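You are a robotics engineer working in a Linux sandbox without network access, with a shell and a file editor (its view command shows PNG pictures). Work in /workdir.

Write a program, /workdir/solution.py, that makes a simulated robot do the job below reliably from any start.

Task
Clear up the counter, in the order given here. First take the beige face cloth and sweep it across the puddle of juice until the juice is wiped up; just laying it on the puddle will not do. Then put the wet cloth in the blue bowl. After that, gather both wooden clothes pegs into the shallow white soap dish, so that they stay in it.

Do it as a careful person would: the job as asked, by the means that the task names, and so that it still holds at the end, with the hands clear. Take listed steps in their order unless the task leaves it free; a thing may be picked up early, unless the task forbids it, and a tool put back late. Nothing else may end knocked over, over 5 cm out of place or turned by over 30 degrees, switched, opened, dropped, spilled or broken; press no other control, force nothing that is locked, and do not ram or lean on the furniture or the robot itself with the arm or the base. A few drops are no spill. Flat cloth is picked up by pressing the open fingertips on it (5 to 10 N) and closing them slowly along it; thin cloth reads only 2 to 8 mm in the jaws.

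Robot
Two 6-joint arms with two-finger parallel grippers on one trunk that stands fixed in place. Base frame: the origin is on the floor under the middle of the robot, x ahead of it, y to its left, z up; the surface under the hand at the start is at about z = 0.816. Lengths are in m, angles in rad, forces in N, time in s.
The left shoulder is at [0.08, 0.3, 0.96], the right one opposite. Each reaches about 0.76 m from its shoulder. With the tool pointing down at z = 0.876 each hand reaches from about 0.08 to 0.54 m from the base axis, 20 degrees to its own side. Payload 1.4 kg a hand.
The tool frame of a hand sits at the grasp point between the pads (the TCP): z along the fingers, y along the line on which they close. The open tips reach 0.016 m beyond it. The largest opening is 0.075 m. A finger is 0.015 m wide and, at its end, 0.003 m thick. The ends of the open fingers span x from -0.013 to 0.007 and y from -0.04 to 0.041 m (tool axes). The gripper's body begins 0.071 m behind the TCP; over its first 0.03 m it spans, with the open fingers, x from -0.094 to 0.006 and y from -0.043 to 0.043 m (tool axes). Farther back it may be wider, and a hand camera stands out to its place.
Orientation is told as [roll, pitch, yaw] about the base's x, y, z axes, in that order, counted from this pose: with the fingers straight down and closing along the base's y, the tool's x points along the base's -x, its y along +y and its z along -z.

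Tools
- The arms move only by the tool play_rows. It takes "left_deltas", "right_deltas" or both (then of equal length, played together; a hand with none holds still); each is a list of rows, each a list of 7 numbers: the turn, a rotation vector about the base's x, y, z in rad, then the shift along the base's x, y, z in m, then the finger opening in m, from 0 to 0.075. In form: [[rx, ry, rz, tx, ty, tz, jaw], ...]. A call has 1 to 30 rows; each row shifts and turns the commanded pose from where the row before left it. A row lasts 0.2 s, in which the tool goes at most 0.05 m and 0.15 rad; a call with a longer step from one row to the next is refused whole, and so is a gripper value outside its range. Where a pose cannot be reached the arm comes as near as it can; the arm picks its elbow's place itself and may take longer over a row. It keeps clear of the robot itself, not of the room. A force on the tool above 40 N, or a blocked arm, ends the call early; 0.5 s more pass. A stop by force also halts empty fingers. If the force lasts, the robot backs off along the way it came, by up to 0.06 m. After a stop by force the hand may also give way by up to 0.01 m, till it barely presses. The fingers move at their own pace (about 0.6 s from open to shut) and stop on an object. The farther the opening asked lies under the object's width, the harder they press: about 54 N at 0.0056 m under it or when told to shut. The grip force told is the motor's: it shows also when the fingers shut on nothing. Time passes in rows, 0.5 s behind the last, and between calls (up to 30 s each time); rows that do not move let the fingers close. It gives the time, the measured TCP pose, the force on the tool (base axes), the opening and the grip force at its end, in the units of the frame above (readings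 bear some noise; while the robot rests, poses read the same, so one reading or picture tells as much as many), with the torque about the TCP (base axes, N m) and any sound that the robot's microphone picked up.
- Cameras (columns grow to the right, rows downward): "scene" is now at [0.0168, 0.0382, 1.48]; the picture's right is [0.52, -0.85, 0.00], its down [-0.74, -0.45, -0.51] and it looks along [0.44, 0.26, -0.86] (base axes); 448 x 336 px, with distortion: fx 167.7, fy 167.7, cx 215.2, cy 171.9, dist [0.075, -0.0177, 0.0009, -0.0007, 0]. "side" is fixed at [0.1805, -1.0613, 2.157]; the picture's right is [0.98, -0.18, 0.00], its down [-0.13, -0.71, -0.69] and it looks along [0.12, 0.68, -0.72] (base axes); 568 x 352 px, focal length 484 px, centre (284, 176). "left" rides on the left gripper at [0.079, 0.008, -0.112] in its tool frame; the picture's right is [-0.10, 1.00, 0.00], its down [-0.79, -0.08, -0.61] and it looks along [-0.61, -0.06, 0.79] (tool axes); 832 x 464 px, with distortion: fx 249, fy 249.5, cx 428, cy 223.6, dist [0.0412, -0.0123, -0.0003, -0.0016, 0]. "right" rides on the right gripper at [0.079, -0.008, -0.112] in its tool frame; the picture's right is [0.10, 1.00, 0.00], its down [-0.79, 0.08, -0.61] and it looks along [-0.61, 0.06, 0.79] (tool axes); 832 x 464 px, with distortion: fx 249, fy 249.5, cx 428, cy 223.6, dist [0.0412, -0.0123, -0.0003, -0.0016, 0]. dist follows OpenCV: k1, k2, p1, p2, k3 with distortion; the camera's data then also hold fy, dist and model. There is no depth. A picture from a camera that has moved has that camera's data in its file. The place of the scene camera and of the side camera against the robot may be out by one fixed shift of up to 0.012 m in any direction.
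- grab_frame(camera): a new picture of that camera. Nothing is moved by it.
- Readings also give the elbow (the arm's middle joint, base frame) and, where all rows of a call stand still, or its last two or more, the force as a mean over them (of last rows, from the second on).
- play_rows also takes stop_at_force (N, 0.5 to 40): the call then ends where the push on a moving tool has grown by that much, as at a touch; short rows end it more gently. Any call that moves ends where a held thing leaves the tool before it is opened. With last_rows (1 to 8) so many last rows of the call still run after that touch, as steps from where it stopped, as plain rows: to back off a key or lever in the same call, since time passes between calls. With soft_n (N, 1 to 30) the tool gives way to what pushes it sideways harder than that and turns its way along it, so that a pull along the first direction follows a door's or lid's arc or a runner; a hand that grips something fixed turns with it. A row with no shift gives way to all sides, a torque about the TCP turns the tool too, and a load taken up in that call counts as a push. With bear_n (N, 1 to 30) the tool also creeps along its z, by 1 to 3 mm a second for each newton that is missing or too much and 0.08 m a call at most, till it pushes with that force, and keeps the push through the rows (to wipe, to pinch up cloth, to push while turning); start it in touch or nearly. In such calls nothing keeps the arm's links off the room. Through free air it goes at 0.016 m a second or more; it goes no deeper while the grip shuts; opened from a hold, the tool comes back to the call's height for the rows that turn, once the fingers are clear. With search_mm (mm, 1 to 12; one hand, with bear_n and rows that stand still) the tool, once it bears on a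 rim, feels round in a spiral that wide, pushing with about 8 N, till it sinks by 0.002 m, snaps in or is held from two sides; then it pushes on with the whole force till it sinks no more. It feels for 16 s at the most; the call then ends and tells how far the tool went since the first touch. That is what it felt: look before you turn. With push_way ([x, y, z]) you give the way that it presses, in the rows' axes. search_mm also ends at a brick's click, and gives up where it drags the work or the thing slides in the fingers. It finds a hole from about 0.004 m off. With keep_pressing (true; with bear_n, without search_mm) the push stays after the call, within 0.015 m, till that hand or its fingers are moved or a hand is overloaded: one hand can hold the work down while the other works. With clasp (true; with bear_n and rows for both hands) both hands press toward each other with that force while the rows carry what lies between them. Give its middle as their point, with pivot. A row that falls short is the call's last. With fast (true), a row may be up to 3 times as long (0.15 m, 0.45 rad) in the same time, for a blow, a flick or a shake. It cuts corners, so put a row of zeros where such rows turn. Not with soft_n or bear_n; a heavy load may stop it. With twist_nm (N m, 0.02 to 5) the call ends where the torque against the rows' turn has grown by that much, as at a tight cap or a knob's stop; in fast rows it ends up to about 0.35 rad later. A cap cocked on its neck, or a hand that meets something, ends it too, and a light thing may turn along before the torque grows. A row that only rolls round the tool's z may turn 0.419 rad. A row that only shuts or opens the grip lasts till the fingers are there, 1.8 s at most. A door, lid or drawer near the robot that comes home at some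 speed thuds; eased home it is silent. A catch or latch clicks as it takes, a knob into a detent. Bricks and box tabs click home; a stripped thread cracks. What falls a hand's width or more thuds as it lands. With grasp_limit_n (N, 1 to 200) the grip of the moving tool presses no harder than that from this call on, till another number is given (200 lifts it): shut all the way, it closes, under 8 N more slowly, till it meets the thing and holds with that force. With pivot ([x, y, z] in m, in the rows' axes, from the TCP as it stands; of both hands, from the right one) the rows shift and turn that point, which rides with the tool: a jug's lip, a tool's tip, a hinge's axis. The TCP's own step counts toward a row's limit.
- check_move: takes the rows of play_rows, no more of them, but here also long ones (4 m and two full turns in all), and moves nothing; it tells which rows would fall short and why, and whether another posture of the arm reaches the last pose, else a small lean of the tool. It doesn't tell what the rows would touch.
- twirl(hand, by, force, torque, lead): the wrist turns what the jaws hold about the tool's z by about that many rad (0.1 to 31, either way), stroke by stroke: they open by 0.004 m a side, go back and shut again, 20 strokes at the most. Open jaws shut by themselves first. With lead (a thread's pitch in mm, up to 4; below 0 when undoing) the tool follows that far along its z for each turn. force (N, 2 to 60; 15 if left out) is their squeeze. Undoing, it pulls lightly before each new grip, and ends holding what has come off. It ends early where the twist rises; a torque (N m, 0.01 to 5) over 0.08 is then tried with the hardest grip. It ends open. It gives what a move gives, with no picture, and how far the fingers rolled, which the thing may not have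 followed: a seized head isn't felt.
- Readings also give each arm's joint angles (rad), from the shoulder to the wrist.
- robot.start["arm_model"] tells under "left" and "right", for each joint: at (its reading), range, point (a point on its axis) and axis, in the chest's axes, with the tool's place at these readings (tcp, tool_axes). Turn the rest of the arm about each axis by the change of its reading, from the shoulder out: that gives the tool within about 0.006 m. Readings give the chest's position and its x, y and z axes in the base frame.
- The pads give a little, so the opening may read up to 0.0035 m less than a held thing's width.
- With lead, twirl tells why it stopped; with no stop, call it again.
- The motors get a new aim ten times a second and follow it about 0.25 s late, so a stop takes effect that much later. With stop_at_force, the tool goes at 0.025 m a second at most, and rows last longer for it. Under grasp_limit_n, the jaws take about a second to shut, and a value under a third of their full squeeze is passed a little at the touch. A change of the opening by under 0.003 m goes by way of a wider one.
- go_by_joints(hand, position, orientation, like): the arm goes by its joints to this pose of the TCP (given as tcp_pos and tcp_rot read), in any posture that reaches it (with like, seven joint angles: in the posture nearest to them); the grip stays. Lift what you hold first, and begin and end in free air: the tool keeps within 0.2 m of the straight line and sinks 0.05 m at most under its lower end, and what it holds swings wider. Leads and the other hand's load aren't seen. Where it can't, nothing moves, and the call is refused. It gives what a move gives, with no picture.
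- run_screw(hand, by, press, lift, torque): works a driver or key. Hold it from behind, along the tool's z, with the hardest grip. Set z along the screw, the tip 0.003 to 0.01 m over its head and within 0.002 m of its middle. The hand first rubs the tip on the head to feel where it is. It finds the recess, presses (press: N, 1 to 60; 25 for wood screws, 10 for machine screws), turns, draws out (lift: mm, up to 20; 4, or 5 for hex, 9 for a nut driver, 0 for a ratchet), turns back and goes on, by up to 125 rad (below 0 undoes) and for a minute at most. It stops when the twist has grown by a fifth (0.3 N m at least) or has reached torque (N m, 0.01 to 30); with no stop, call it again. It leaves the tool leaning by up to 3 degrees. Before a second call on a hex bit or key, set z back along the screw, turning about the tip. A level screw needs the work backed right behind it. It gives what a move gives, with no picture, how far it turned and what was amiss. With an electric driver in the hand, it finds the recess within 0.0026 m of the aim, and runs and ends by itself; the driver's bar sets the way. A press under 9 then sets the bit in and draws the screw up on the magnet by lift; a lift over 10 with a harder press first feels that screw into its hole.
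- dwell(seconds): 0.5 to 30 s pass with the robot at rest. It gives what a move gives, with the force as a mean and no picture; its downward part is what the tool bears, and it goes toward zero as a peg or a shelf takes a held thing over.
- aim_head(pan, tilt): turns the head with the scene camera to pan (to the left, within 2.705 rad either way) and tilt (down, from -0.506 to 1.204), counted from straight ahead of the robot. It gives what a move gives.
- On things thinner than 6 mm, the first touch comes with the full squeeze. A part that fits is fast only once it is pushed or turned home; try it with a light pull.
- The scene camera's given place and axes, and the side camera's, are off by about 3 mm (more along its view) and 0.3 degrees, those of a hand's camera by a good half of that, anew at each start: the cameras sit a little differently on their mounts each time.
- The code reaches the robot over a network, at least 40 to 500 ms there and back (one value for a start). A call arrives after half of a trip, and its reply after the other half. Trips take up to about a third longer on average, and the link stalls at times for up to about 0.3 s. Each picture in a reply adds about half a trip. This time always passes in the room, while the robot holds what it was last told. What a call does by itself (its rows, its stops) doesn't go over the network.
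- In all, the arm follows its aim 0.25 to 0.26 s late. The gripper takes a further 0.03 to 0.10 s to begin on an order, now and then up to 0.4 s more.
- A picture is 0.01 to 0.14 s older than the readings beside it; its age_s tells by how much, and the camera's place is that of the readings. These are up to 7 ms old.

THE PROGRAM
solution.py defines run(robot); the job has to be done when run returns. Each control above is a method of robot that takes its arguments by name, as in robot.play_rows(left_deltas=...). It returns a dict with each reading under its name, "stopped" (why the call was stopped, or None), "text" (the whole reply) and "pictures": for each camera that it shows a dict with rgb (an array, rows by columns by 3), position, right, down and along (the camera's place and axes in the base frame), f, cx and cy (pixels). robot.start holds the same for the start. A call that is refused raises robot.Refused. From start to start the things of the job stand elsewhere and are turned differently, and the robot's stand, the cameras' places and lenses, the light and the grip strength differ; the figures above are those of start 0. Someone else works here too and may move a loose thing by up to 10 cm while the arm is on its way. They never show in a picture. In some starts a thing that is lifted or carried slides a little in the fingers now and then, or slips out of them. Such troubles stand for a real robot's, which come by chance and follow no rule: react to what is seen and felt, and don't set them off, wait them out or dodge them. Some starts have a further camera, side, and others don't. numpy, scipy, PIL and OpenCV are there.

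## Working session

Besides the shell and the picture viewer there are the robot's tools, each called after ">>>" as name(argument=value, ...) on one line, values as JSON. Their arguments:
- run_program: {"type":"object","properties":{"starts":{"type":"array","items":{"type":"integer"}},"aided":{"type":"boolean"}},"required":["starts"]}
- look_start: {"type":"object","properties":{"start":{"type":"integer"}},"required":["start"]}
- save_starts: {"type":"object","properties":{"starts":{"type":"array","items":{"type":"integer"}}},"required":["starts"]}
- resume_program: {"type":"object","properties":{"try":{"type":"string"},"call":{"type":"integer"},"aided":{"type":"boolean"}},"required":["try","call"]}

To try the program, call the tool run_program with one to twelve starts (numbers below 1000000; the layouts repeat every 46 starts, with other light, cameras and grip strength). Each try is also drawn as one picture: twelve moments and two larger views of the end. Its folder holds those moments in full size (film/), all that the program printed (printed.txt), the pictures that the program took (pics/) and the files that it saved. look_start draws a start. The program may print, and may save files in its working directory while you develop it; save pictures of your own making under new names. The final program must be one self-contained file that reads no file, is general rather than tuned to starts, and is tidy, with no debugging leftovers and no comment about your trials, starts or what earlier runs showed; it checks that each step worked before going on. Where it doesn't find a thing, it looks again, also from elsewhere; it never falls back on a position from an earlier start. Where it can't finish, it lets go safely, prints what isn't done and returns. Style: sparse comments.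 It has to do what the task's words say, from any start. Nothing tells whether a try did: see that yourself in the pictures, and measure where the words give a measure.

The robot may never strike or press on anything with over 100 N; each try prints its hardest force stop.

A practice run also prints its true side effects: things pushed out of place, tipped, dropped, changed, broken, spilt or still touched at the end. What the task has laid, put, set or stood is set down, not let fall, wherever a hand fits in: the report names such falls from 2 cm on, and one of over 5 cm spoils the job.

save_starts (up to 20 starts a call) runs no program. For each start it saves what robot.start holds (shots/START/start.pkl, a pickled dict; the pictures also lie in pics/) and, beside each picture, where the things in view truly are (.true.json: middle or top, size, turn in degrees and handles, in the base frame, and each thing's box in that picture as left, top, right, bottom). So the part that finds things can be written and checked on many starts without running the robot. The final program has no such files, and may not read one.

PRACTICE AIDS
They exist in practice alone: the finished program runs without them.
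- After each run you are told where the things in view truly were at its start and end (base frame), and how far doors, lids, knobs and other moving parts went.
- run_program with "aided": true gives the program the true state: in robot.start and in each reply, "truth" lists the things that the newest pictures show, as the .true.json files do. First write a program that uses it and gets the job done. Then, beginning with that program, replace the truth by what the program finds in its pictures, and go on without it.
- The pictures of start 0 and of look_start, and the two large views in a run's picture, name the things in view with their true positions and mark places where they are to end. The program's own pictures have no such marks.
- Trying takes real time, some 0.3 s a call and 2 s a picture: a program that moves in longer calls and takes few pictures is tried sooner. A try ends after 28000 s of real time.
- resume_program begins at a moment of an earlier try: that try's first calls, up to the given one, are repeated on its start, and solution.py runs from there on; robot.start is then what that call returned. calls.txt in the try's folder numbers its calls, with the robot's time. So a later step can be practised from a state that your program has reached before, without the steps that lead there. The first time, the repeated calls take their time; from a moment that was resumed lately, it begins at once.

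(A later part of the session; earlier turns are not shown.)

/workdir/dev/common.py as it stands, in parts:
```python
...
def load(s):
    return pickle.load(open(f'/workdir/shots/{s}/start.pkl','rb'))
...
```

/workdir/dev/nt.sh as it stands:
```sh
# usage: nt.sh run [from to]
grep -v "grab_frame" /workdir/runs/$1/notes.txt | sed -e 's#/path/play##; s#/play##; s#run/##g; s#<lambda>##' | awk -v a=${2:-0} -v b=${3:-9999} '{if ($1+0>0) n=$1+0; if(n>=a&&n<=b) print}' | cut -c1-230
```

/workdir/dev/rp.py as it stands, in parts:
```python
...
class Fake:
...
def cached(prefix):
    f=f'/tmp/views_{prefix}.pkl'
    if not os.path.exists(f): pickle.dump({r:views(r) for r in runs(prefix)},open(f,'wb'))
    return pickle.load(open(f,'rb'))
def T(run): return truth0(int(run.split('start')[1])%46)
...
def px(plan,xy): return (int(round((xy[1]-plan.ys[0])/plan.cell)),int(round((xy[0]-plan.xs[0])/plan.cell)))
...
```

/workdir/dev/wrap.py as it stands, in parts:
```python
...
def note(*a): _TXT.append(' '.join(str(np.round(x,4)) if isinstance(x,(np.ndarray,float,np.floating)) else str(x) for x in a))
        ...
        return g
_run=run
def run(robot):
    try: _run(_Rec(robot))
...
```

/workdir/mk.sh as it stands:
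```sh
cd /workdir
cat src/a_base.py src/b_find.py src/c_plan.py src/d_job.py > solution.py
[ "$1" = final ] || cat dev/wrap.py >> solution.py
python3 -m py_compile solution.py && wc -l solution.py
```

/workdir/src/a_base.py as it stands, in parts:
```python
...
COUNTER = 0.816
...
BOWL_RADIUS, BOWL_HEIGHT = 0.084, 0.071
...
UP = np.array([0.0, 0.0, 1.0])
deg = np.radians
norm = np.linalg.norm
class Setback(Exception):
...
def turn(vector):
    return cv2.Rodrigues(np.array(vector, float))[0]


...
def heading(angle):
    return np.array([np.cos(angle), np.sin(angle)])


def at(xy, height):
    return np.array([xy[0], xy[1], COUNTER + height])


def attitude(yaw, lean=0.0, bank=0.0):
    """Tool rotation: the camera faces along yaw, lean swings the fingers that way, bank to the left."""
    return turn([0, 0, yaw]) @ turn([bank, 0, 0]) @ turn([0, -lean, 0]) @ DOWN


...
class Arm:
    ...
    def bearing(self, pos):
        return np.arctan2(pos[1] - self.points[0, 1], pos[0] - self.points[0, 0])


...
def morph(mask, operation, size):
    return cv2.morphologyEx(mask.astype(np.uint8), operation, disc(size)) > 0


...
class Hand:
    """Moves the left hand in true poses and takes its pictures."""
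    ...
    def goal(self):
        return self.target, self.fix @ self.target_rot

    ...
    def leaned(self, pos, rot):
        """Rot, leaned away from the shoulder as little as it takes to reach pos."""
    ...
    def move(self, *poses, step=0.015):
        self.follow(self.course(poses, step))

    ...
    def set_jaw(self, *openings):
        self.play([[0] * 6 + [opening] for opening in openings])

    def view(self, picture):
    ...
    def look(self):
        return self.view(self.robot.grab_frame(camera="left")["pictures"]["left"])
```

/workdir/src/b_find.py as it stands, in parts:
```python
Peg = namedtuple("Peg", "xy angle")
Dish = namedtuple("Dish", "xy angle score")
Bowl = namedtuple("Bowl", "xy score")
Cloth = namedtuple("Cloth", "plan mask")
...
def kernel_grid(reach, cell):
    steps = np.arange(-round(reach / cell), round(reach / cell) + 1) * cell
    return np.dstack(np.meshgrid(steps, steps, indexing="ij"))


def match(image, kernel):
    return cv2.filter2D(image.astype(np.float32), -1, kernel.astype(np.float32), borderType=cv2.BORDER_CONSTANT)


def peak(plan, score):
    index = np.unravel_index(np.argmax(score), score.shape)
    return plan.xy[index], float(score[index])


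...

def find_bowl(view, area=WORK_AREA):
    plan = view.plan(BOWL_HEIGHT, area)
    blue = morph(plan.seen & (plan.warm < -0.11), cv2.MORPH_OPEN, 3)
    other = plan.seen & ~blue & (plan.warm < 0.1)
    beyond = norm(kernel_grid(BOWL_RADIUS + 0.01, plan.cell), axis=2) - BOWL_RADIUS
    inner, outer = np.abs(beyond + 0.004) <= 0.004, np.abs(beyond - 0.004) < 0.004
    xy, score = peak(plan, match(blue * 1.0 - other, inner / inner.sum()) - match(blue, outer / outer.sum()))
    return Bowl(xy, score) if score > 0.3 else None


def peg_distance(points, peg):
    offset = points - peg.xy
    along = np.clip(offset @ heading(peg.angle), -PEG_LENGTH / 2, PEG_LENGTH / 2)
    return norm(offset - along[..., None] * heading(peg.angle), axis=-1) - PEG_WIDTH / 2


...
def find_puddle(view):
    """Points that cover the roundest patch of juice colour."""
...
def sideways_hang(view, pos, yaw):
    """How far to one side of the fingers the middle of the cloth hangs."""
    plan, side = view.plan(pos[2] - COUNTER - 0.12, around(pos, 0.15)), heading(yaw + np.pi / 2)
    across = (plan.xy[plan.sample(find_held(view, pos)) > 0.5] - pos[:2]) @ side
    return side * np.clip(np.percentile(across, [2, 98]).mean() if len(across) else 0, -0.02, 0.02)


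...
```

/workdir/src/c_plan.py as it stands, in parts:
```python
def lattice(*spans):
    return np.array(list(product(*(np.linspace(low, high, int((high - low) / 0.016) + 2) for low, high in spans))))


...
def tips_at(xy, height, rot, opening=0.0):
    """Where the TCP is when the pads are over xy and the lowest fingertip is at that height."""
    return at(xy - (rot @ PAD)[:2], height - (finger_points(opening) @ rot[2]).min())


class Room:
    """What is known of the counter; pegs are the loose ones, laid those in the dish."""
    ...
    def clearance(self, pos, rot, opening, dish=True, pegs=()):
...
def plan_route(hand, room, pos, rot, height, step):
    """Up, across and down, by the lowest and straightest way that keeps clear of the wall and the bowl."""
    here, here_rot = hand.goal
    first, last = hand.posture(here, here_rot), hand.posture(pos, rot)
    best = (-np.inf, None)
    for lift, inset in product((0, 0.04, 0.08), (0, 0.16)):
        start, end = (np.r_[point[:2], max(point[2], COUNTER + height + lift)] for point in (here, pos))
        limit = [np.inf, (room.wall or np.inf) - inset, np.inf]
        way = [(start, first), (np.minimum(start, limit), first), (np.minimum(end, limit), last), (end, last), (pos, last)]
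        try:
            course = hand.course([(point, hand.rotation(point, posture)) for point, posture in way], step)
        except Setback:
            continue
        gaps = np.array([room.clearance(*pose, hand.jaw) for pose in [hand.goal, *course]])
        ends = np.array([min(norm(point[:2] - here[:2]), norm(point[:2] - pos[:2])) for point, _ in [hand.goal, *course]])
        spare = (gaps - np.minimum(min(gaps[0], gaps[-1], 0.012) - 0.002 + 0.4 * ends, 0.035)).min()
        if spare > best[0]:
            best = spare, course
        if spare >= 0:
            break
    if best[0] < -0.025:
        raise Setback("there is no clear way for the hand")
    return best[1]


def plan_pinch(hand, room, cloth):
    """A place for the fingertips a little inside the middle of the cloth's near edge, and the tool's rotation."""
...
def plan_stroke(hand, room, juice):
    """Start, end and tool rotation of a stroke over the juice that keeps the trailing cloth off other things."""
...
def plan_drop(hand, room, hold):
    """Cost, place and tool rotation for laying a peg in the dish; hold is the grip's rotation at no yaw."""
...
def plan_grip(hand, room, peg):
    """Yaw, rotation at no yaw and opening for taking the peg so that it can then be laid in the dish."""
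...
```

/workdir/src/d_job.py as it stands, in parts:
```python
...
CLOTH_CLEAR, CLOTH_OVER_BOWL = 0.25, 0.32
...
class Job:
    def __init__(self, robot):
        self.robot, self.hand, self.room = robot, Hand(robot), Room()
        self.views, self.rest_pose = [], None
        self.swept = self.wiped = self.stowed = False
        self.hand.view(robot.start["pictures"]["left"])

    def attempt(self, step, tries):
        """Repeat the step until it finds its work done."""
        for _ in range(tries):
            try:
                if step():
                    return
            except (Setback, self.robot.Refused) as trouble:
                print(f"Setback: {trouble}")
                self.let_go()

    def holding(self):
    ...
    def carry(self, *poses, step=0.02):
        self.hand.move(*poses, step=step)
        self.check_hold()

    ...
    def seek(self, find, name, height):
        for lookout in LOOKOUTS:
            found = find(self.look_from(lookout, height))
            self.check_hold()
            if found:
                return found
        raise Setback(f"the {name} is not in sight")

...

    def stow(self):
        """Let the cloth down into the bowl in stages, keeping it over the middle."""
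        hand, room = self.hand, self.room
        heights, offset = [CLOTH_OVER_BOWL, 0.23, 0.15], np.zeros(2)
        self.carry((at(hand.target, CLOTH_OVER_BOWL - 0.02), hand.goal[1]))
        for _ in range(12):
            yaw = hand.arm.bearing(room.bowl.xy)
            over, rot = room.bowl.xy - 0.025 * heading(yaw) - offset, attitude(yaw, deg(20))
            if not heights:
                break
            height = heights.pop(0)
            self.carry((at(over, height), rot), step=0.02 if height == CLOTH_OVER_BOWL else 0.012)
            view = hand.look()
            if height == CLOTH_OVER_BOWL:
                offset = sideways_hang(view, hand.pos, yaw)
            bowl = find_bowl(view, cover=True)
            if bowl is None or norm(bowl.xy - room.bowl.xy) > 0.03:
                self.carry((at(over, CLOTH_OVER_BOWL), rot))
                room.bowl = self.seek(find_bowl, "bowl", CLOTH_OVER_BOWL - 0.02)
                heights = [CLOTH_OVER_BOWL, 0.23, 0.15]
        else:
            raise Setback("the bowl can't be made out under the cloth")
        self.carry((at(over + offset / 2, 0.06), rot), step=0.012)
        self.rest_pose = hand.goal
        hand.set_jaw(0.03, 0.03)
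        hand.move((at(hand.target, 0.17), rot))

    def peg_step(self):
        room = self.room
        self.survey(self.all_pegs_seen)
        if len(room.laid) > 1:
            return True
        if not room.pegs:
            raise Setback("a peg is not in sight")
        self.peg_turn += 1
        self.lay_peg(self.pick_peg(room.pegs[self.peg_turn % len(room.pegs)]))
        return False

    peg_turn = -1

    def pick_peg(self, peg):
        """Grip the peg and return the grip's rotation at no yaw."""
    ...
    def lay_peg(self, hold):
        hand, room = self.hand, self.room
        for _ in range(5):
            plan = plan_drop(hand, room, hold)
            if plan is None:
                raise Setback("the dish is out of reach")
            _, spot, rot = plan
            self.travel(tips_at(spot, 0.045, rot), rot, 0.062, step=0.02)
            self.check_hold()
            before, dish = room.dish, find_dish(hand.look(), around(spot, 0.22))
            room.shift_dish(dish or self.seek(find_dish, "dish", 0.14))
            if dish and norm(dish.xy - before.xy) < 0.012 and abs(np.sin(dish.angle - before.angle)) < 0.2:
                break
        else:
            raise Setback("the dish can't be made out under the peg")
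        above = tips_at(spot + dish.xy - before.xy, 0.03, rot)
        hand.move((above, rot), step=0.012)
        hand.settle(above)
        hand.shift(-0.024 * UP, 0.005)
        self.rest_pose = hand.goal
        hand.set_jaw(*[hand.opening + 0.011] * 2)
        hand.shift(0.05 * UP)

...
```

View /workdir/dev/a.png

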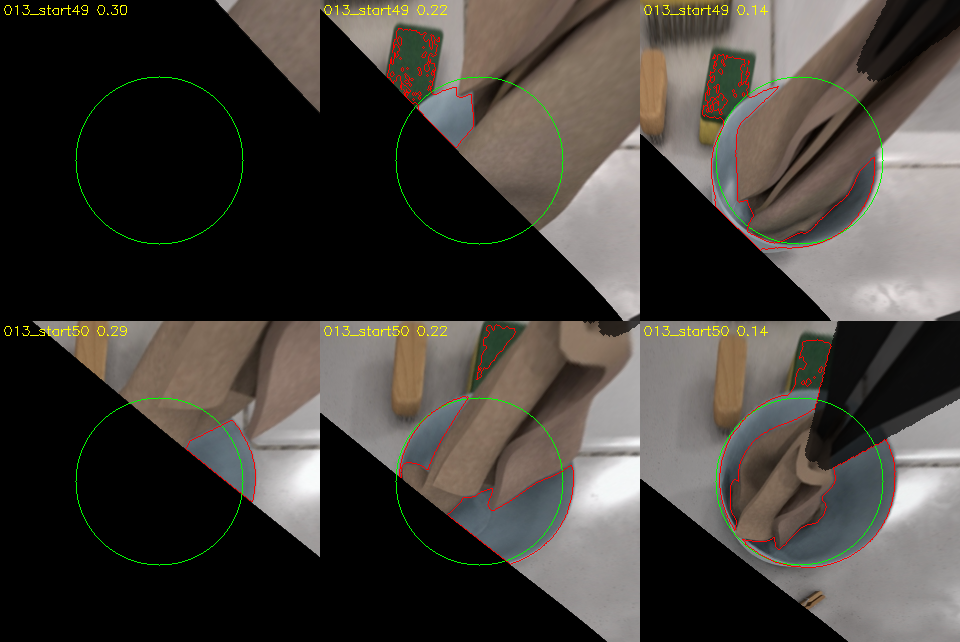

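```bash
cd /workdir && python3 - <<'E'
def sub(path, old, new):
    s=open(path).read()
    assert s.count(old)==1,(path,old,s.count(old))
    open(path,'w').write(s.replace(old,new))
B='src/b_find.py';D='src/d_job.py'
s=open(B).read()
i=s.index("def find_bowl(");j=s.index("def peg_distance(")
s=s[:i]+'''def find_bowl(view):
    plan = view.plan(BOWL_HEIGHT)
    blue = morph(plan.seen & (plan.warm < -0.11) & (plan.yellow < 0.12), cv2.MORPH_OPEN, 3)
    other = plan.seen & ~blue & (plan.warm < 0.1)
    beyond = norm(kernel_grid(BOWL_RADIUS + 0.01, plan.cell), axis=2) - BOWL_RADIUS
    inner, outer = (ring / ring.sum() for ring in (np.abs(beyond + 0.004) <= 0.004, np.abs(beyond - 0.004) < 0.004))
    fit = match(blue * 1.0 - other, inner) - match(blue, outer)
    xy, score = peak(plan, fit / (0.5 + 0.5 * match(blue | other, inner)))
    return Bowl(xy, score) if score > 0.33 else None


'''+s[j:]
open(B,'w').write(s)
s=open(D).read()
i=s.index("    def stow(self):");j=s.index("    def peg_step(self):")
s=s[:i]+'''    def stow(self):
        """Let the cloth down into the middle of the bowl, and open only once it rests there."""
        hand, room, confirmed = self.hand, self.room, False
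        self.carry((at(hand.target, CLOTH_OVER_BOWL - 0.02), hand.goal[1]))
        for _ in range(4):
            yaw = hand.arm.bearing(room.bowl.xy)
            over, rot = room.bowl.xy - 0.025 * heading(yaw), attitude(yaw, deg(20))
            self.carry((at(over, CLOTH_OVER_BOWL), rot))
            offset = sideways_hang(hand.look(), hand.pos, yaw)
            self.carry((at(over - offset, CLOTH_OVER_BOWL - 0.02), rot), (at(over - offset, 0.145), rot), step=0.012)
            bowl = find_bowl(hand.look())
            if confirmed or bowl and norm(bowl.xy - room.bowl.xy) < 0.025:
                break
            self.carry((at(over, CLOTH_OVER_BOWL), rot))
            before, room.bowl = room.bowl, self.seek(find_bowl, "bowl", CLOTH_OVER_BOWL - 0.02)
            confirmed = norm(before.xy - room.bowl.xy) < 0.02
        else:
            raise Setback("the bowl keeps changing its place")
        self.carry((at(over - offset / 2, 0.06), rot), step=0.012)
        self.rest_pose = hand.goal
        hand.set_jaw(*[hand.opening + 0.025] * 2)
        hand.move((at(hand.target, 0.17), rot))

'''+s[j:]
s=s.replace('''        self.peg_turn += 1
        self.lay_peg(self.pick_peg(room.pegs[self.peg_turn % len(room.pegs)]))
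        return False

    peg_turn = -1
''','''        self.lay_peg(self.pick_peg(room.pegs[self.setbacks % len(room.pegs)]))
        return False
''')
s=s.replace("self.views, self.rest_pose = [], None","self.views, self.rest_pose, self.setbacks = [], None, 0")
s=s.replace('''                print(f"Setback: {trouble}")
''','''                print(f"Setback: {trouble}")
                self.setbacks += 1
''')
open(D,'w').write(s)
W='dev/wrap.py'
s=open(W).read()
s=s.replace("_run=run\n",'''def _spy(name,show):
    f=globals()[name]
    def g(*a,**k):
        r=f(*a,**k);note('   #',name,show(r));return r
    globals()[name]=g
_r3=lambda p:None if p is None else [round(float(x),3) for x in np.hstack(p)]
_spy('find_dish',_r3);_spy('find_bowl',_r3);_spy('find_pegs',lambda r:[_r3(p) for p in r]);_spy('find_juice',lambda r:(len(r[0]),round(r[1],2)))
_spy('sideways_hang',_r3);_spy('still_lies',bool)
_cib=Job.cloth_in_bowl
def _c(s):
    r=_cib(s);note('   # in bowl',len(r[0]),r[1]);return r
Job.cloth_in_bowl=_c
_print=print
def print(*a): note('   !!',*a);_print(f'[call {len(_LOG)-1}]',*a)
_run=run
''')
open(W,'w').write(s)
E
sed -i 's/grep -v "grab_frame"/grep -v "grab_frame${NOSPY:+\\|  #}"/' dev/nt.sh
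sh mk.sh; cd dev; cat > t11.py <<'E'
from rp import *
for pre in ('012','013'):
  for r,vs in cached(pre).items():
    b=np.array(T(r)['small plastic bowl'][0]['centre'][:2])
    print(r,*[('%d:%.2f'%(norm(B.xy-b)*1e3,B.score) if B else '-') for B in map(find_bowl,vs[1:])])
E
python3 t11.py
cat > t3.py <<'E'
from rp import *
from common import load
import time
V=cached('012');pud0=find_puddle(V['012_start47'][1])-[.715,.278]
def ang(rot):
    z=rot[:,2];x=-rot[:,0];yaw=np.arctan2(x[1],x[0]);h=turn(-yaw*UP)@z
    return '%4d/%3d/%3d'%(np.degrees(yaw),np.degrees(np.arctan2(h[0],-h[2])),np.degrees(np.arctan2(h[1],-h[2])))
def go(h,room,pos,rot,height):
    c=plan_route(h,room,pos,rot,height,.03);g=min(room.clearance(*p,h.jaw) for p in c)
    h.target,h.target_rot=c[-1];return '(%d z%.2f g%d)'%(len(c),max(p[2] for p,_ in c)-COUNTER,g*1e3)
for s in range(int(sys.argv[1]),int(sys.argv[2])):
    r=Fake();r.start=load(s);h=Hand(r);t=truth0(s);room=Room();c=np.array(t['face cloth'][0]['centre'][:2])
    room.wall=c[1]+.2;d=t['soap dish'][0];room.dish=Dish(np.array(d['centre'][:2]),deg(d['yaw']),1);room.bowl=Bowl(np.array(t['small plastic bowl'][0]['centre'][:2]),1)
    room.pegs=[Peg(np.array(p['centre'][:2]),deg(p['yaw'])) for p in t['clothes peg']]
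    room.clutter=lattice((-.085,.015),(-.22,-.18))+c
    t0=time.time();out=[s]
    try:
        plan=V['012_start47'][1].plan(.003);plan.seen[:]=True;m=np.zeros(plan.seen.shape,np.uint8)
        cv2.fillConvexPoly(m,np.array([px(plan,q[:2]) for q in t['face cloth'][0]['corners']]),1)
        spot,rot=plan_pinch(h,room,Cloth(plan,m>0));out+=['P',(spot-c).round(3),ang(rot)]
        a,b,rot=plan_stroke(h,room,pud0+c);out+=['S',ang(rot)]
        yaw=h.arm.bearing(room.bowl.xy);out+=['B',ang(h.leaned(at(room.bowl.xy-.025*heading(yaw),.32),attitude(yaw,deg(20))))]
        for k in range(2):
            go(h,room,np.array([.39,.2,1.08]),attitude(0,deg(22)),.14)
            peg=room.pegs[0];yaw,hold,op=plan_grip(h,room,peg);rot=turn(yaw*UP)@hold;h.jaw=op
            out+=['G',ang(rot),go(h,room,tips_at(peg.xy,.045,rot,op),rot,.12)];room.pegs.pop(0);h.jaw=0
            cost,spot,rot=plan_drop(h,room,hold);x=rot@hold.T@[1,0,0];a=np.arctan2(x[1],x[0])
            out+=['D%3d'%cost,ang(rot),go(h,room,tips_at(spot,.045,rot),rot,.062)];room.laid.append(Peg(spot,a))
        go(h,room,np.array([.32,.22,1.04]),attitude(0,deg(12)),.14)
    except Setback as e: out.append(e)
    print(*out,'%.1fs'%(time.time()-t0))
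E
(python3 t3.py 0 23 > /tmp/o1 2>&1 & python3 t3.py 23 46 > /tmp/o2 2>&1; wait); cat /tmp/o1 /tmp/o2 | tr -s ' '
```

```text
1091 solution.py
012_start47 1:0.69 2:0.57 4:0.69 2:0.40 2:0.68
012_start49 8:0.64 15:0.48 9:0.62 11:0.36 5:0.58
012_start50 2:0.66 5:0.54 10:0.61 - 4:0.60
012_start53 1:0.68 3:0.54 3:0.55 - 3:0.74
012_start58 6:0.74 7:0.46 3:0.44 - 8:0.88
012_start61 7:0.70 9:0.33 19:0.45 - 17:0.59
012_start62 3:0.67 4:0.47 8:0.47 - 10:0.53
012_start70 9:0.61 10:0.57 3:0.68 - 8:0.48
012_start78 3:0.70 2:0.46 6:0.64 9:0.39 0:0.66
012_start84 9:0.67 9:0.34 5:0.42 - 13:0.61
012_start85 6:0.65 10:0.51 1:0.66 3:0.41 6:0.58
012_start87 5:0.67 4:0.50 1:0.64 3:0.48 6:0.67
013_start49 7:0.65 9:0.62 15:0.52 - - 15:0.50 - - 9:0.43 14:0.46 12:0.48 - - - - 6:0.35 - 12:0.44 12:0.47
013_start50 2:0.61 4:0.64 5:0.54 - - 6:0.71 - 4:0.71 - 4:0.71 - 4:0.70 - 11:0.36 4:0.46 1:0.42 2:0.45 - - - - 18:0.37 38:0.36 - - 2:0.40 2:0.45
013_start53 3:0.64 3:0.67 3:0.54 3:0.64 3:0.68 - - - - 3:0.60 - - - 1:0.62 3:0.66
013_start58 3:0.72 6:0.79 7:0.50 - - 3:0.37 - 5:0.37 7:0.70 6:0.73 5:0.67 2:0.64 0:0.67 - 6:0.69 6:0.63
0 P [-0.083 -0.002] 7/ 29/ 0 S 20/ 28/ 0 B -32/ 49/ 0 G 22/ 10/ 0 (9 z0.24 g52) D 4 90/ 10/ 0 (17 z0.10 g14) G -11/ 20/ 0 (8 z0.24 g92) D 5 90/ 20/ 0 (16 z0.10 g20) 4.4s
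1 P [-0.083 -0.006] -2/ 29/ 0 S 0/ 28/ 0 B -33/ 52/ 0 G 23/ 20/ 0 (11 z0.25 g23) D 4 75/ 20/ 0 (17 z0.10 g20) G 45/ 0/ 0 (9 z0.24 g64) D 10 81/ 0/ 0 (10 z0.10 g13) 4.1s
2 P [-0.077 0. ] 2/ 38/ 0 S 0/ 28/ 0 B -35/ 49/ 0 G 62/ 9/ 0 (13 z0.25 g74) D 3 -16/ 10/ 0 (22 z0.10 g21) G -44/ 19/ 0 (13 z0.25 g72) D 10 -16/ 20/ 0 (10 z0.10 g20) 8.4s
3 P [-0.077 0.002] -1/ 38/ 0 S 0/ 28/ 0 B -37/ 66/ 0 G 64/-10/ 0 (14 z0.25 g79) D 6 -47/-10/ 0 (27 z0.10 g12) G -63/ 29/ 0 (11 z0.25 g44) D 27 119/ 29/-10 (27 z0.10 g21) 7.6s
4 P [-0.083 -0.006] -2/ 29/ 0 S 0/ 28/ 0 B -32/ 49/ 0 G -54/ 29/ 0 (11 z0.25 g16) D 2 14/ 29/ 0 (21 z0.14 g17) G -81/ 10/ 0 (19 z0.26 g48) D 19 5/ 9/ 16 (21 z0.10 g14) 7.7s
5 P [-0.083 -0.006] -2/ 29/ 0 S 29/ 28/ 0 B -43/ 44/ 0 G 31/ 0/ 0 (8 z0.24 g33) D 2 3/ 0/ 0 (11 z0.10 g21) G 4/ 0/ 0 (8 z0.24 g48) D 3 3/ 0/ 0 (12 z0.10 g21) 2.5s
6 P [-0.077 0.002] -1/ 38/ 0 S 0/ 28/ 0 B -36/ 52/ 0 G -91/ 0/ 0 (18 z0.26 g79) D 5 -57/ 0/ 0 (11 z0.10 g14) G -93/ 10/ 0 (17 z0.25 g50) D 7 110/ 10/ 0 (33 z0.10 g12) 4.7s
7 P [-0.077 0. ] 2/ 38/ 0 S 0/ 28/ 0 B -34/ 52/ 0 G -92/ 20/ 0 (19 z0.26 g73) D 2 8/ 19/ 0 (18 z0.10 g20) G -17/ 19/ 0 (10 z0.25 g53) D 13 8/ 19/ 0 (12 z0.10 g20) 5.6s
8 P [-0.077 0. ] 2/ 38/ 0 S 0/ 28/ 0 B -39/ 54/ 0 G 27/ 0/ 0 (10 z0.25 g49) D 5 84/ 0/ 0 (14 z0.10 g21) G -76/ 0/ 0 (17 z0.25 g52) D 7 84/ 0/ 0 (27 z0.10 g21) 3.8s
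9 P [-0.083 -0.002] 7/ 29/ 0 S 10/ 27/ 0 B -37/ 45/ 0 G 54/ 10/ 0 (10 z0.25 g112) D 4 76/ 10/ 0 (13 z0.10 g12) G 8/ 20/ 0 (10 z0.25 g30) D 5 76/ 20/ 0 (14 z0.10 g20) 3.6s
10 P [-0.077 0. ] 2/ 37/ 0 S 0/ 28/ 0 B -34/ 54/ 0 G 40/ 0/ 0 (9 z0.24 g90) D 3 -10/ 0/ 0 (17 z0.10 g21) G -89/ 10/ 0 (16 z0.25 g36) D 7 -10/ 9/ 0 (14 z0.10 g21) 3.4s
11 P [-0.077 -0.002] 6/ 38/ 0 S 0/ 28/ 0 B -31/ 46/ 0 G 56/ 20/ 0 (9 z0.24 g112) D 4 83/ 20/ 0 (12 z0.10 g16) G 3/ 20/ 0 (9 z0.24 g53) D 7 89/ 20/ 0 (14 z0.10 g15) 4.5s
12 P [-0.083 -0.002] 7/ 29/ 0 S 0/ 28/ 0 B -36/ 40/ 0 G 20/ 29/ 0 (10 z0.25 g63) D 3 58/ 29/ 0 (10 z0.10 g14) G -52/ 29/ 0 (12 z0.25 g44) D 14 65/ 29/ 10 (18 z0.10 g12) 4.9s
13 P [-0.077 0. ] 2/ 38/ 0 S 0/ 28/ 0 B -33/ 56/ 0 G -53/ 10/ 0 (12 z0.25 g102) D 4 74/ 10/ 0 (20 z0.10 g12) G 40/ 20/ 0 (9 z0.24 g27) D 9 74/ 20/ 0 (8 z0.10 g20) 4.9s
14 P [-0.077 0.002] -1/ 38/ 0 S 10/ 27/ 0 B -41/ 59/ 0 G -93/ 0/ 0 (16 z0.25 g46) D 2 7/ 0/ 0 (15 z0.10 g21) G 16/ 0/ 0 (8 z0.24 g85) D 3 7/ 0/ 0 (10 z0.10 g21) 2.3s
15 P [-0.083 -0.006] -2/ 29/ 0 S 0/ 28/ 0 B -44/ 56/ 0 G -76/ 0/ 0 (13 z0.25 g98) D 5 11/ 0/ 0 (14 z0.10 g15) G 9/ 0/ 0 (8 z0.24 g42) D 25 11/ 0/ 16 (9 z0.10 g15) 6.0s
16 P [-0.077 0. ] 2/ 38/ 0 S 0/ 28/ 0 B -36/ 54/ 0 G 81/ 10/ 0 (12 z0.25 g50) D 4 83/ 10/ 0 (10 z0.10 g12) G -19/ 10/ 0 (9 z0.24 g47) D 7 89/ 10/ 0 (16 z0.10 g12) 3.4s
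17 P [-0.077 -0.002] 6/ 38/ 0 S 0/ 28/ 0 B -27/ 48/ 0 G -71/ 0/ 0 (19 z0.26 g35) D 5 51/ 0/ 0 (23 z0.10 g21) G -22/ 9/ 0 (8 z0.24 g32) D 15 51/ 10/ 0 (13 z0.10 g21) 4.5s
18 P [-0.077 0. ] 2/ 38/ 0 S 0/ 28/ 0 B -40/ 54/ 0 G 34/ 0/ 0 (9 z0.24 g99) D 4 -56/ 0/ 0 (23 z0.10 g21) G -80/ 0/ 0 (20 z0.26 g46) D 10 -56/ 0/ 8 (9 z0.10 g21) 4.9s
19 P [-0.077 0. ] 2/ 37/ 0 S 20/ 28/ 0 B -31/ 52/ 0 G 65/ 0/ 0 (12 z0.25 g80) D 3 -19/ 0/ 0 (20 z0.10 g20) G 58/ 9/ 0 (11 z0.25 g79) D 4 -19/ 10/ 0 (21 z0.10 g21) 4.9s
20 P [-0.077 0. ] 2/ 38/ 0 S 0/ 28/ 0 B -30/ 54/ 0 G 21/ 10/ 0 (8 z0.24 g50) D 6 93/ 10/ 0 (14 z0.10 g15) G 36/ 20/ 0 (9 z0.24 g27) D 8 93/ 20/ 0 (11 z0.10 g20) 4.8s
21 P [-0.077 0. ] 2/ 37/ 0 S 40/ 28/ 0 B -32/ 49/ 0 G -77/ 0/ 0 (17 z0.25 g80) D 4 58/ 0/ 0 (23 z0.10 g12) G -102/ 10/ 0 (20 z0.26 g45) D 7 58/ 10/ 0 (25 z0.10 g13) 4.9s
22 P [-0.083 0. ] 2/ 29/ 0 S 20/ 28/ 0 B -42/ 49/ 0 G -60/ 10/ 0 (10 z0.25 g44) D 4 80/ 10/ 0 (19 z0.10 g21) G -18/ 0/ 0 (8 z0.24 g83) D 12 80/ 0/ 0 (17 z0.10 g21) 4.3s
23 P [-0.077 0. ] 2/ 38/ 0 S 0/ 28/ 0 B -39/ 58/ 0 G 9/ 0/ 0 (7 z0.24 g128) D 2 16/ 0/ 0 (13 z0.10 g21) G 37/ 0/ 0 (8 z0.24 g60) D 3 16/ 0/ 0 (11 z0.10 g21) 3.4s
24 P [-0.077 0. ] 2/ 38/ 0 S 40/ 28/ 0 B -28/ 54/ 0 G -82/ 0/ 0 (15 z0.25 g41) D 6 -88/ 0/ 0 (15 z0.10 g13) G -78/ 0/ 0 (17 z0.25 g73) D 13 -88/ 0/ 8 (10 z0.10 g13) 6.4s
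25 P [-0.083 0. ] 2/ 29/ 0 S 20/ 28/ 0 B -36/ 37/ 0 G -37/ 0/ 0 (9 z0.24 g33) D 3 -1/ 0/ 0 (13 z0.10 g21) G 1/ 0/ 0 (9 z0.24 g57) D 12 -1/ 0/ 0 (10 z0.10 g21) 5.9s
26 P [-0.077 0. ] 2/ 37/ 0 S 0/ 28/ 0 B -35/ 52/ 0 G -75/ 0/ 0 (17 z0.25 g82) D 2 19/ 0/ 0 (17 z0.10 g21) G -70/ 0/ 0 (14 z0.25 g42) D 10 7/ 0/ 0 (14 z0.10 g13) 4.1s
27 P [-0.077 0. ] 2/ 38/ 0 S 53/ 17/-13 B -30/ 46/ 0 G -26/ 0/ 0 (8 z0.24 g42) D 4 78/ 0/ 0 (17 z0.10 g21) G -78/ 0/ 0 (17 z0.25 g51) D 11 78/ 0/ 0 (27 z0.10 g21) 4.6s
28 P [-0.077 -0.002] 6/ 38/ 0 S 0/ 28/ 0 B -30/ 54/ 0 G 58/ 10/ 0 (11 z0.25 g24) D 2 19/ 10/ 0 (11 z0.10 g20) G -94/ 9/ 0 (18 z0.26 g50) D 9 19/ 10/ 0 (17 z0.10 g21) 5.9s
29 P [-0.077 0. ] 2/ 37/ 0 S 0/ 28/ 0 B -36/ 57/ 0 G -93/ 0/ 0 (20 z0.26 g69) D 3 -26/ 0/ 0 (12 z0.10 g21) G -94/ 0/ 0 (18 z0.26 g58) D 7 -26/ 0/ 0 (13 z0.10 g21) 3.4s
30 P [-0.077 -0.002] 6/ 38/ 0 S 56/ 27/-15 B -30/ 41/ 0 G 9/ 0/ 0 (9 z0.24 g33) D 4 73/ 0/ 0 (12 z0.10 g21) G -79/ 10/ 0 (16 z0.25 g33) D 9 73/ 10/ 0 (24 z0.10 g21) 3.5s
31 P [-0.077 -0.002] 6/ 38/ 0 S 0/ 28/ 0 B -30/ 46/ 0 G 94/ 0/ 0 (14 z0.25 g99) D 9 -58/ 0/ 8 (30 z0.10 g21) G -15/ 9/-16 (9 z0.24 g12) D 12 118/ 9/-16 (21 z0.10 g20) 6.5s
32 P [-0.077 0.002] -1/ 37/ 0 S 20/ 28/ 0 B -38/ 59/ 0 G -100/ 0/ 0 (18 z0.26 g51) D 2 22/ 0/ 0 (19 z0.10 g17) G 27/ 0/ 0 (8 z0.24 g42) D 7 22/ 0/ 0 (8 z0.10 g21) 2.5s
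33 P [-0.083 0. ] 2/ 29/ 0 S 0/ 28/ 0 B -28/ 45/ 0 G -61/ 0/ 0 (17 z0.25 g51) D 2 11/ 0/ 0 (15 z0.10 g21) G 72/ 19/ -9 (17 z0.25 g9) D 3 14/ 19/ -9 (24 z0.14 g21) 4.0s
34 P [-0.077 0. ] 2/ 37/ 0 S 0/ 28/ 0 B -38/ 49/ 0 G 11/ 0/ 0 (8 z0.24 g72) D 5 96/ 0/ 0 (16 z0.10 g20) G -9/ 0/ 15 (10 z0.25 g32) D 6 -83/ 0/ 16 (18 z0.10 g16) 4.6s
35 P [-0.077 0. ] 2/ 38/ 0 S 29/ 28/ 0 B -34/ 44/ 0 G 72/ 20/ 0 (12 z0.25 g78) D 2 30/ 20/ 0 (15 z0.10 g13) G -111/ 30/ 0 (22 z0.26 g64) D 11 25/ 29/ 10 (23 z0.10 g13) 10.8s
36 P [-0.077 0. ] 2/ 38/ 0 S 0/ 28/ 0 B -30/ 52/ 0 G 6/ 0/ 0 (9 z0.24 g59) D 3 -14/ 0/ 0 (10 z0.10 g21) G 66/ 0/ 0 (13 z0.25 g77) D 15 -14/ 0/ 8 (23 z0.10 g15) 5.0s
37 P [-0.083 0. ] 2/ 29/ 0 S 0/ 28/ 0 B -44/ 44/ 0 G -13/ 0/ 0 (8 z0.24 g44) D 4 33/ 0/ 0 (14 z0.10 g15) G -72/ 29/ 0 (17 z0.25 g64) D 13 33/ 29/ 0 (19 z0.10 g20) 6.4s
38 P [-0.083 -0.006] -2/ 29/ 0 S 10/ 27/ 0 B -44/ 59/ 0 G -45/ 29/ 0 (13 z0.25 g55) D 4 75/ 30/ 0 (23 z0.10 g18) G 43/ 29/ 0 (13 z0.25 g60) D 7 75/ 30/ 0 (16 z0.10 g14) 6.6s
39 P [-0.077 0.002] -1/ 38/ 0 S 20/ 28/ 0 B -34/ 59/ 0 G -92/ 0/ 0 (15 z0.25 g36) D 3 -22/ 0/ 0 (15 z0.10 g21) G 6/ 0/ 0 (7 z0.24 g81) D 10 -22/ 0/ 0 (13 z0.10 g21) 4.4s
40 P [-0.077 0. ] 2/ 37/ 0 S 10/ 27/ 0 B -36/ 48/ 0 G -3/ 9/ 0 (8 z0.24 g85) D 2 24/ 10/ 0 (13 z0.10 g18) G -24/ 20/ 0 (9 z0.24 g87) D 12 21/ 19/ 9 (11 z0.10 g12) 5.6s
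41 P [-0.077 0. ] 2/ 38/ 0 S 0/ 28/ 0 B -32/ 48/ 0 G 18/ 0/ 0 (7 z0.24 g64) D 4 70/ 0/ 0 (10 z0.10 g21) G -23/ 10/ 0 (11 z0.25 g68) D 9 70/ 10/ 0 (19 z0.10 g21) 3.2s
42 P [-0.077 0.002] -1/ 38/ 0 S 10/ 27/ 0 B -42/ 57/ 0 G -77/ 0/ 0 (16 z0.25 g82) D 3 -7/ 0/ 0 (12 z0.10 g21) G 30/ 0/ 0 (11 z0.25 g38) D 10 -7/ 0/ 0 (18 z0.10 g21) 4.3s
43 P [-0.083 0. ] 2/ 29/ 0 S 0/ 28/ 0 B -28/ 39/ 0 G -2/ 19/ 0 (7 z0.24 g48) D 4 81/ 20/ 0 (13 z0.10 g13) G 82/ 20/ 0 (14 z0.25 g51) D 6 81/ 20/ 0 (10 z0.10 g13) 4.5s
44 P [-0.077 0. ] 2/ 37/ 0 S 0/ 28/ 0 B -34/ 40/ 0 G -49/ 20/ 0 (10 z0.25 g20) D 3 -18/ 20/ 0 (14 z0.10 g20) G -83/ 0/ 0 (19 z0.26 g72) D 10 -18/ 0/ 8 (12 z0.10 g21) 4.2s
45 P [-0.077 -0.002] 6/ 38/ 0 S 10/ 27/ 0 B -26/ 46/ 0 G -40/ 0/ 0 (11 z0.25 g42) D 3 -12/ 0/ 0 (11 z0.10 g21) G -16/ 0/ 0 (9 z0.24 g59) D 9 -12/ 0/ 0 (10 z0.10 g21) 3.4s
```

```bash
cd /workdir && sed -i 's/room.clearance(\*pose, hand.jaw) for pose/room.clearance(*pose, hand.jaw, dish=False) for pose/' src/c_plan.py && sed -i 's/rot, 0.062, step=0.02/rot, 0.07, step=0.02/' src/d_job.py && sh mk.sh
```

```text
1091 solution.py
```

>>> run_program(starts=[49,53,58,52,61,70], aided=true)

```text
start 49: the program ran to its end; ended at 359 s after 128 calls; force stops 0; side effects: none; picture: runs/014_start49/film.png
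truly, at the start (base frame, m): face cloth middle [0.765, 0.278, 0.82]; small plastic bowl middle [0.564, -0.082, 0.852], turned -84.0 degrees; clothes peg middle [0.411, 0.193, 0.821], turned -115.0 degrees; soap dish middle [0.481, 0.396, 0.828], turned 115.0 degrees; clothes peg middle [0.43, -0.006, 0.821], turned 116.0 degrees; top towel drawer middle [0.593, 0.194, 0.657], slid to 0.0 (shut 0.0, open 0.4); nail brush middle [0.73, 0.08, 0.833], turned -5.0 degrees; sponge middle [0.73, -0.03, 0.832]; left cupboard door middle [0.409, -0.291, 0.443], turned to 0.0 degrees (shut 0.0, open 95.0)
truly, at the end (base frame, m): face cloth middle [0.569, -0.081, 0.848]; small plastic bowl middle [0.564, -0.082, 0.852], turned -84.0 degrees; clothes peg middle [0.489, 0.398, 0.83], turned 98.0 degrees; soap dish middle [0.481, 0.396, 0.828], turned 115.0 degrees; clothes peg middle [0.465, 0.396, 0.83], turned -86.0 degrees; sponge middle [0.73, -0.03, 0.832]; nail brush middle [0.73, 0.08, 0.833], turned -5.0 degrees; left cupboard door middle [0.409, -0.291, 0.443], turned to 0.0 degrees (shut 0.0, open 95.0)
truly, parts that move: top towel drawer slides from 0 (shut) to 400 (open) mm: 0 at the start, 0 to 0 on the way, 0 at the end; left cupboard door turns from 0 (shut) to 95 (open) degrees: 0 at the start, 0 to 0 on the way, 0 at the end; shower gel bottle flip lid turns from 0 (shut) to 150 (open) degrees: -0 at the start, -0 to -0 on the way, -0 at the end; conditioner bottle flip lid turns from 0 (shut) to 150 (open) degrees: -0 at the start, -0 to -0 on the way, -0 at the end; second towel drawer slides from 0 (shut) to 400 (open) mm: 0 at the start, 0 to 0 on the way, 0 at the end; cream cleaner flip lid turns from 0 (shut) to 150 (open) degrees: -0 at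 the start, -0 to -0 on the way, -0 at the end; spray bottle trigger turns from 0 (shut) to 20 (open) degrees: -0 at the start, -0 to -0 on the way, -0 at the end
[call 46] Setback: a peg is not where it was
[call 73] Setback: a peg can't be gripped where it lies
[call 79] Setback: a peg can't be gripped where it lies
[call 104] Setback: a peg can't be gripped where it lies
[call 110] Setback: a peg can't be gripped where it lies
[call 116] Setback: a peg can't be gripped where it lies
[call 122] Setback: a peg can't be gripped where it lies
[call 128] Not done: the pegs are not both in the dish

start 53: the program ran to its end; ended at 182 s after 81 calls; force stops 0; side effects: none; picture: runs/014_start53/film.png
truly, at the start (base frame, m): face cloth middle [0.765, 0.328, 0.82]; small plastic bowl middle [0.519, -0.015, 0.852], turned -67.0 degrees; clothes peg middle [0.457, 0.227, 0.821], turned 88.0 degrees; soap dish middle [0.563, 0.373, 0.828], turned -152.0 degrees; clothes peg middle [0.548, 0.16, 0.821], turned -18.0 degrees; top towel drawer middle [0.593, 0.244, 0.657], slid to 0.0 (shut 0.0, open 0.4); nail brush middle [0.73, 0.13, 0.833], turned -5.0 degrees; sponge middle [0.73, 0.02, 0.832]; left cupboard door middle [0.409, -0.241, 0.443], turned to 0.0 degrees (shut 0.0, open 95.0)
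truly, at the end (base frame, m): face cloth middle [0.51, -0.015, 0.851]; small plastic bowl middle [0.519, -0.015, 0.852], turned -67.0 degrees; clothes peg middle [0.566, 0.358, 0.83], turned -165.0 degrees; soap dish middle [0.563, 0.373, 0.828], turned -152.0 degrees; clothes peg middle [0.557, 0.384, 0.83], turned 7.0 degrees; nail brush middle [0.73, 0.13, 0.833], turned -5.0 degrees; left cupboard door middle [0.409, -0.241, 0.443], turned to 0.0 degrees (shut 0.0, open 95.0)
truly, parts that move: top towel drawer slides from 0 (shut) to 400 (open) mm: 0 at the start, 0 to 0 on the way, 0 at the end; left cupboard door turns from 0 (shut) to 95 (open) degrees: 0 at the start, 0 to 0 on the way, 0 at the end; shower gel bottle flip lid turns from 0 (shut) to 150 (open) degrees: -0 at the start, -0 to -0 on the way, -0 at the end; conditioner bottle flip lid turns from 0 (shut) to 150 (open) degrees: -0 at the start, -0 to -0 on the way, -0 at the end; cream cleaner flip lid turns from 0 (shut) to 150 (open) degrees: -0 at the start, -0 to -0 on the way, -0 at the end; second towel drawer slides from 0 (shut) to 400 (open) mm: 0 at the start, 0 to 0 on the way, 0 at the end; spray bottle trigger turns from 0 (shut) to 20 (open) degrees: -0 at the start, -0 to -0 on the way, -0 at the end

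start 58: the program ran to its end; ended at 184 s after 80 calls; force stops 0; side effects: none; picture: runs/014_start58/film.png
truly, at the start (base frame, m): face cloth middle [0.715, 0.378, 0.82]; small plastic bowl middle [0.452, 0.013, 0.852], turned -71.0 degrees; clothes peg middle [0.379, 0.379, 0.821], turned 21.0 degrees; soap dish middle [0.455, 0.513, 0.828], turned 73.0 degrees; clothes peg middle [0.452, 0.168, 0.821], turned -53.0 degrees; top towel drawer middle [0.543, 0.294, 0.657], slid to 0.0 (shut 0.0, open 0.4); nail brush middle [0.68, 0.18, 0.833], turned -5.0 degrees; sponge middle [0.68, 0.07, 0.832]
truly, at the end (base frame, m): face cloth middle [0.446, 0.016, 0.85]; small plastic bowl middle [0.452, 0.013, 0.852], turned -71.0 degrees; clothes peg middle [0.465, 0.51, 0.83], turned 88.0 degrees; soap dish middle [0.454, 0.513, 0.828], turned 73.0 degrees; clothes peg middle [0.429, 0.512, 0.83], turned 82.0 degrees; nail brush middle [0.68, 0.18, 0.833], turned -5.0 degrees; sponge middle [0.68, 0.07, 0.832]
truly, parts that move: top towel drawer slides from 0 (shut) to 400 (open) mm: 0 at the start, 0 to 0 on the way, 0 at the end; shower gel bottle flip lid turns from 0 (shut) to 150 (open) degrees: -0 at the start, -0 to -0 on the way, -0 at the end; conditioner bottle flip lid turns from 0 (shut) to 150 (open) degrees: -0 at the start, -0 to -0 on the way, -0 at the end; second towel drawer slides from 0 (shut) to 400 (open) mm: 0 at the start, 0 to 0 on the way, 0 at the end; cream cleaner flip lid turns from 0 (shut) to 150 (open) degrees: -0 at the start, -0 to -0 on the way, -0 at the end; spray bottle trigger turns from 0 (shut) to 20 (open) degrees: -0 at the start, -0 to -0 on the way, -0 at the end

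start 52: the program ran to its end; ended at 291 s after 110 calls; force stops 0; side effects: none; picture: runs/014_start52/film.png
truly, at the start (base frame, m): face cloth middle [0.765, 0.278, 0.82]; small plastic bowl middle [0.508, -0.031, 0.852], turned 85.0 degrees; clothes peg middle [0.466, 0.155, 0.821], turned 87.0 degrees; soap dish middle [0.515, 0.372, 0.828], turned -68.0 degrees; clothes peg middle [0.4, 0.211, 0.821], turned 88.0 degrees; top towel drawer middle [0.593, 0.194, 0.657], slid to 0.0 (shut 0.0, open 0.4); nail brush middle [0.73, 0.08, 0.833], turned -5.0 degrees; sponge middle [0.73, -0.03, 0.832]; left cupboard door middle [0.409, -0.291, 0.443], turned to 0.0 degrees (shut 0.0, open 95.0)
truly, at the end (base frame, m): face cloth middle [0.491, -0.047, 0.853]; small plastic bowl middle [0.508, -0.031, 0.852], turned 85.0 degrees; clothes peg middle [0.547, 0.382, 0.83], turned -69.0 degrees; soap dish middle [0.521, 0.374, 0.828], turned -66.0 degrees; clothes peg middle [0.51, 0.367, 0.83], turned 125.0 degrees; sponge middle [0.73, -0.03, 0.832]; left cupboard door middle [0.409, -0.291, 0.443], turned to 0.0 degrees (shut 0.0, open 95.0); nail brush middle [0.73, 0.08, 0.833], turned -5.0 degrees
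truly, parts that move: top towel drawer slides from 0 (shut) to 400 (open) mm: 0 at the start, 0 to 0 on the way, 0 at the end; left cupboard door turns from 0 (shut) to 95 (open) degrees: 0 at the start, 0 to 0 on the way, 0 at the end; shower gel bottle flip lid turns from 0 (shut) to 150 (open) degrees: -0 at the start, -0 to -0 on the way, -0 at the end; second towel drawer slides from 0 (shut) to 400 (open) mm: 0 at the start, 0 to 0 on the way, 0 at the end; conditioner bottle flip lid turns from 0 (shut) to 150 (open) degrees: -0 at the start, -0 to -0 on the way, -0 at the end; cream cleaner flip lid turns from 0 (shut) to 150 (open) degrees: -0 at the start, -0 to -0 on the way, -0 at the end; spray bottle trigger turns from 0 (shut) to 20 (open) degrees: -0 at the start, -0 to -0 on the way, -0 at the end
[call 12] Setback: the fingers shut without the cloth
[call 74] Setback: a peg can't be gripped where it lies
[call 80] Setback: a peg can't be gripped where it lies

start 61: the program ran to its end; ended at 202 s after 81 calls; force stops 0; side effects: none; picture: runs/014_start61/film.png
truly, at the start (base frame, m): face cloth middle [0.715, 0.278, 0.82]; small plastic bowl middle [0.475, -0.107, 0.852], turned -40.0 degrees; clothes peg middle [0.396, 0.281, 0.821], turned -171.0 degrees; soap dish middle [0.427, 0.414, 0.828], turned 34.0 degrees; clothes peg middle [0.34, 0.139, 0.821], turned -76.0 degrees; top towel drawer middle [0.543, 0.194, 0.657], slid to 0.0 (shut 0.0, open 0.4); nail brush middle [0.68, 0.08, 0.833], turned -5.0 degrees; sponge middle [0.68, -0.03, 0.832]; left cupboard door middle [0.359, -0.291, 0.443], turned to 0.0 degrees (shut 0.0, open 95.0)
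truly, at the end (base frame, m): face cloth middle [0.486, -0.107, 0.85]; small plastic bowl middle [0.475, -0.107, 0.852], turned -40.0 degrees; clothes peg middle [0.426, 0.429, 0.83], turned -170.0 degrees; soap dish middle [0.426, 0.414, 0.828], turned 34.0 degrees; clothes peg middle [0.425, 0.402, 0.83], turned 11.0 degrees; sponge middle [0.68, -0.03, 0.832]; nail brush middle [0.68, 0.08, 0.833], turned -5.0 degrees; left cupboard door middle [0.359, -0.291, 0.443], turned to 0.0 degrees (shut 0.0, open 95.0); top towel drawer middle [0.543, 0.194, 0.657], slid to 0.0 (shut 0.0, open 0.4)
truly, parts that move: top towel drawer slides from 0 (shut) to 400 (open) mm: 0 at the start, 0 to 0 on the way, 0 at the end; left cupboard door turns from 0 (shut) to 95 (open) degrees: 0 at the start, 0 to 0 on the way, 0 at the end; shower gel bottle flip lid turns from 0 (shut) to 150 (open) degrees: -0 at the start, -0 to -0 on the way, -0 at the end; conditioner bottle flip lid turns from 0 (shut) to 150 (open) degrees: -0 at the start, -0 to -0 on the way, -0 at the end; cream cleaner flip lid turns from 0 (shut) to 150 (open) degrees: -0 at the start, -0 to -0 on the way, -0 at the end; second towel drawer slides from 0 (shut) to 400 (open) mm: 0 at the start, 0 to 0 on the way, 0 at the end; spray bottle trigger turns from 0 (shut) to 20 (open) degrees: -0 at the start, -0 to -0 on the way, -0 at the end

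start 70: the program ran to its end; ended at 285 s after 104 calls; force stops 0; side effects: none; picture: runs/014_start70/film.png
truly, at the start (base frame, m): face cloth middle [0.765, 0.328, 0.82]; small plastic bowl middle [0.56, 0.033, 0.852], turned 77.0 degrees; clothes peg middle [0.468, 0.274, 0.821], turned 102.0 degrees; soap dish middle [0.562, 0.418, 0.828], turned 94.0 degrees; clothes peg middle [0.397, 0.139, 0.821], turned -82.0 degrees; top towel drawer middle [0.593, 0.244, 0.657], slid to 0.0 (shut 0.0, open 0.4); nail brush middle [0.73, 0.13, 0.833], turned -5.0 degrees; sponge middle [0.73, 0.02, 0.832]; left cupboard door middle [0.409, -0.241, 0.443], turned to 0.0 degrees (shut 0.0, open 95.0)
truly, at the end (base frame, m): face cloth middle [0.559, 0.027, 0.846]; small plastic bowl middle [0.56, 0.033, 0.852], turned 77.0 degrees; clothes peg middle [0.555, 0.423, 0.83], turned -88.0 degrees; soap dish middle [0.563, 0.417, 0.828], turned 94.0 degrees; clothes peg middle [0.586, 0.41, 0.83], turned 89.0 degrees; nail brush middle [0.73, 0.13, 0.833], turned -5.0 degrees; top towel drawer middle [0.593, 0.244, 0.657], slid to 0.0 (shut 0.0, open 0.4); sponge middle [0.73, 0.02, 0.832]; left cupboard door middle [0.409, -0.241, 0.443], turned to 0.0 degrees (shut 0.0, open 95.0)
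truly, parts that move: top towel drawer slides from 0 (shut) to 400 (open) mm: 0 at the start, 0 to 0 on the way, 0 at the end; left cupboard door turns from 0 (shut) to 95 (open) degrees: 0 at the start, 0 to 0 on the way, 0 at the end; shower gel bottle flip lid turns from 0 (shut) to 150 (open) degrees: -0 at the start, -0 to -0 on the way, -0 at the end; conditioner bottle flip lid turns from 0 (shut) to 150 (open) degrees: -0 at the start, -0 to -0 on the way, -0 at the end; cream cleaner flip lid turns from 0 (shut) to 150 (open) degrees: -0 at the start, -0 to -0 on the way, -0 at the end; second towel drawer slides from 0 (shut) to 400 (open) mm: 0 at the start, 0 to 0 on the way, 0 at the end
```

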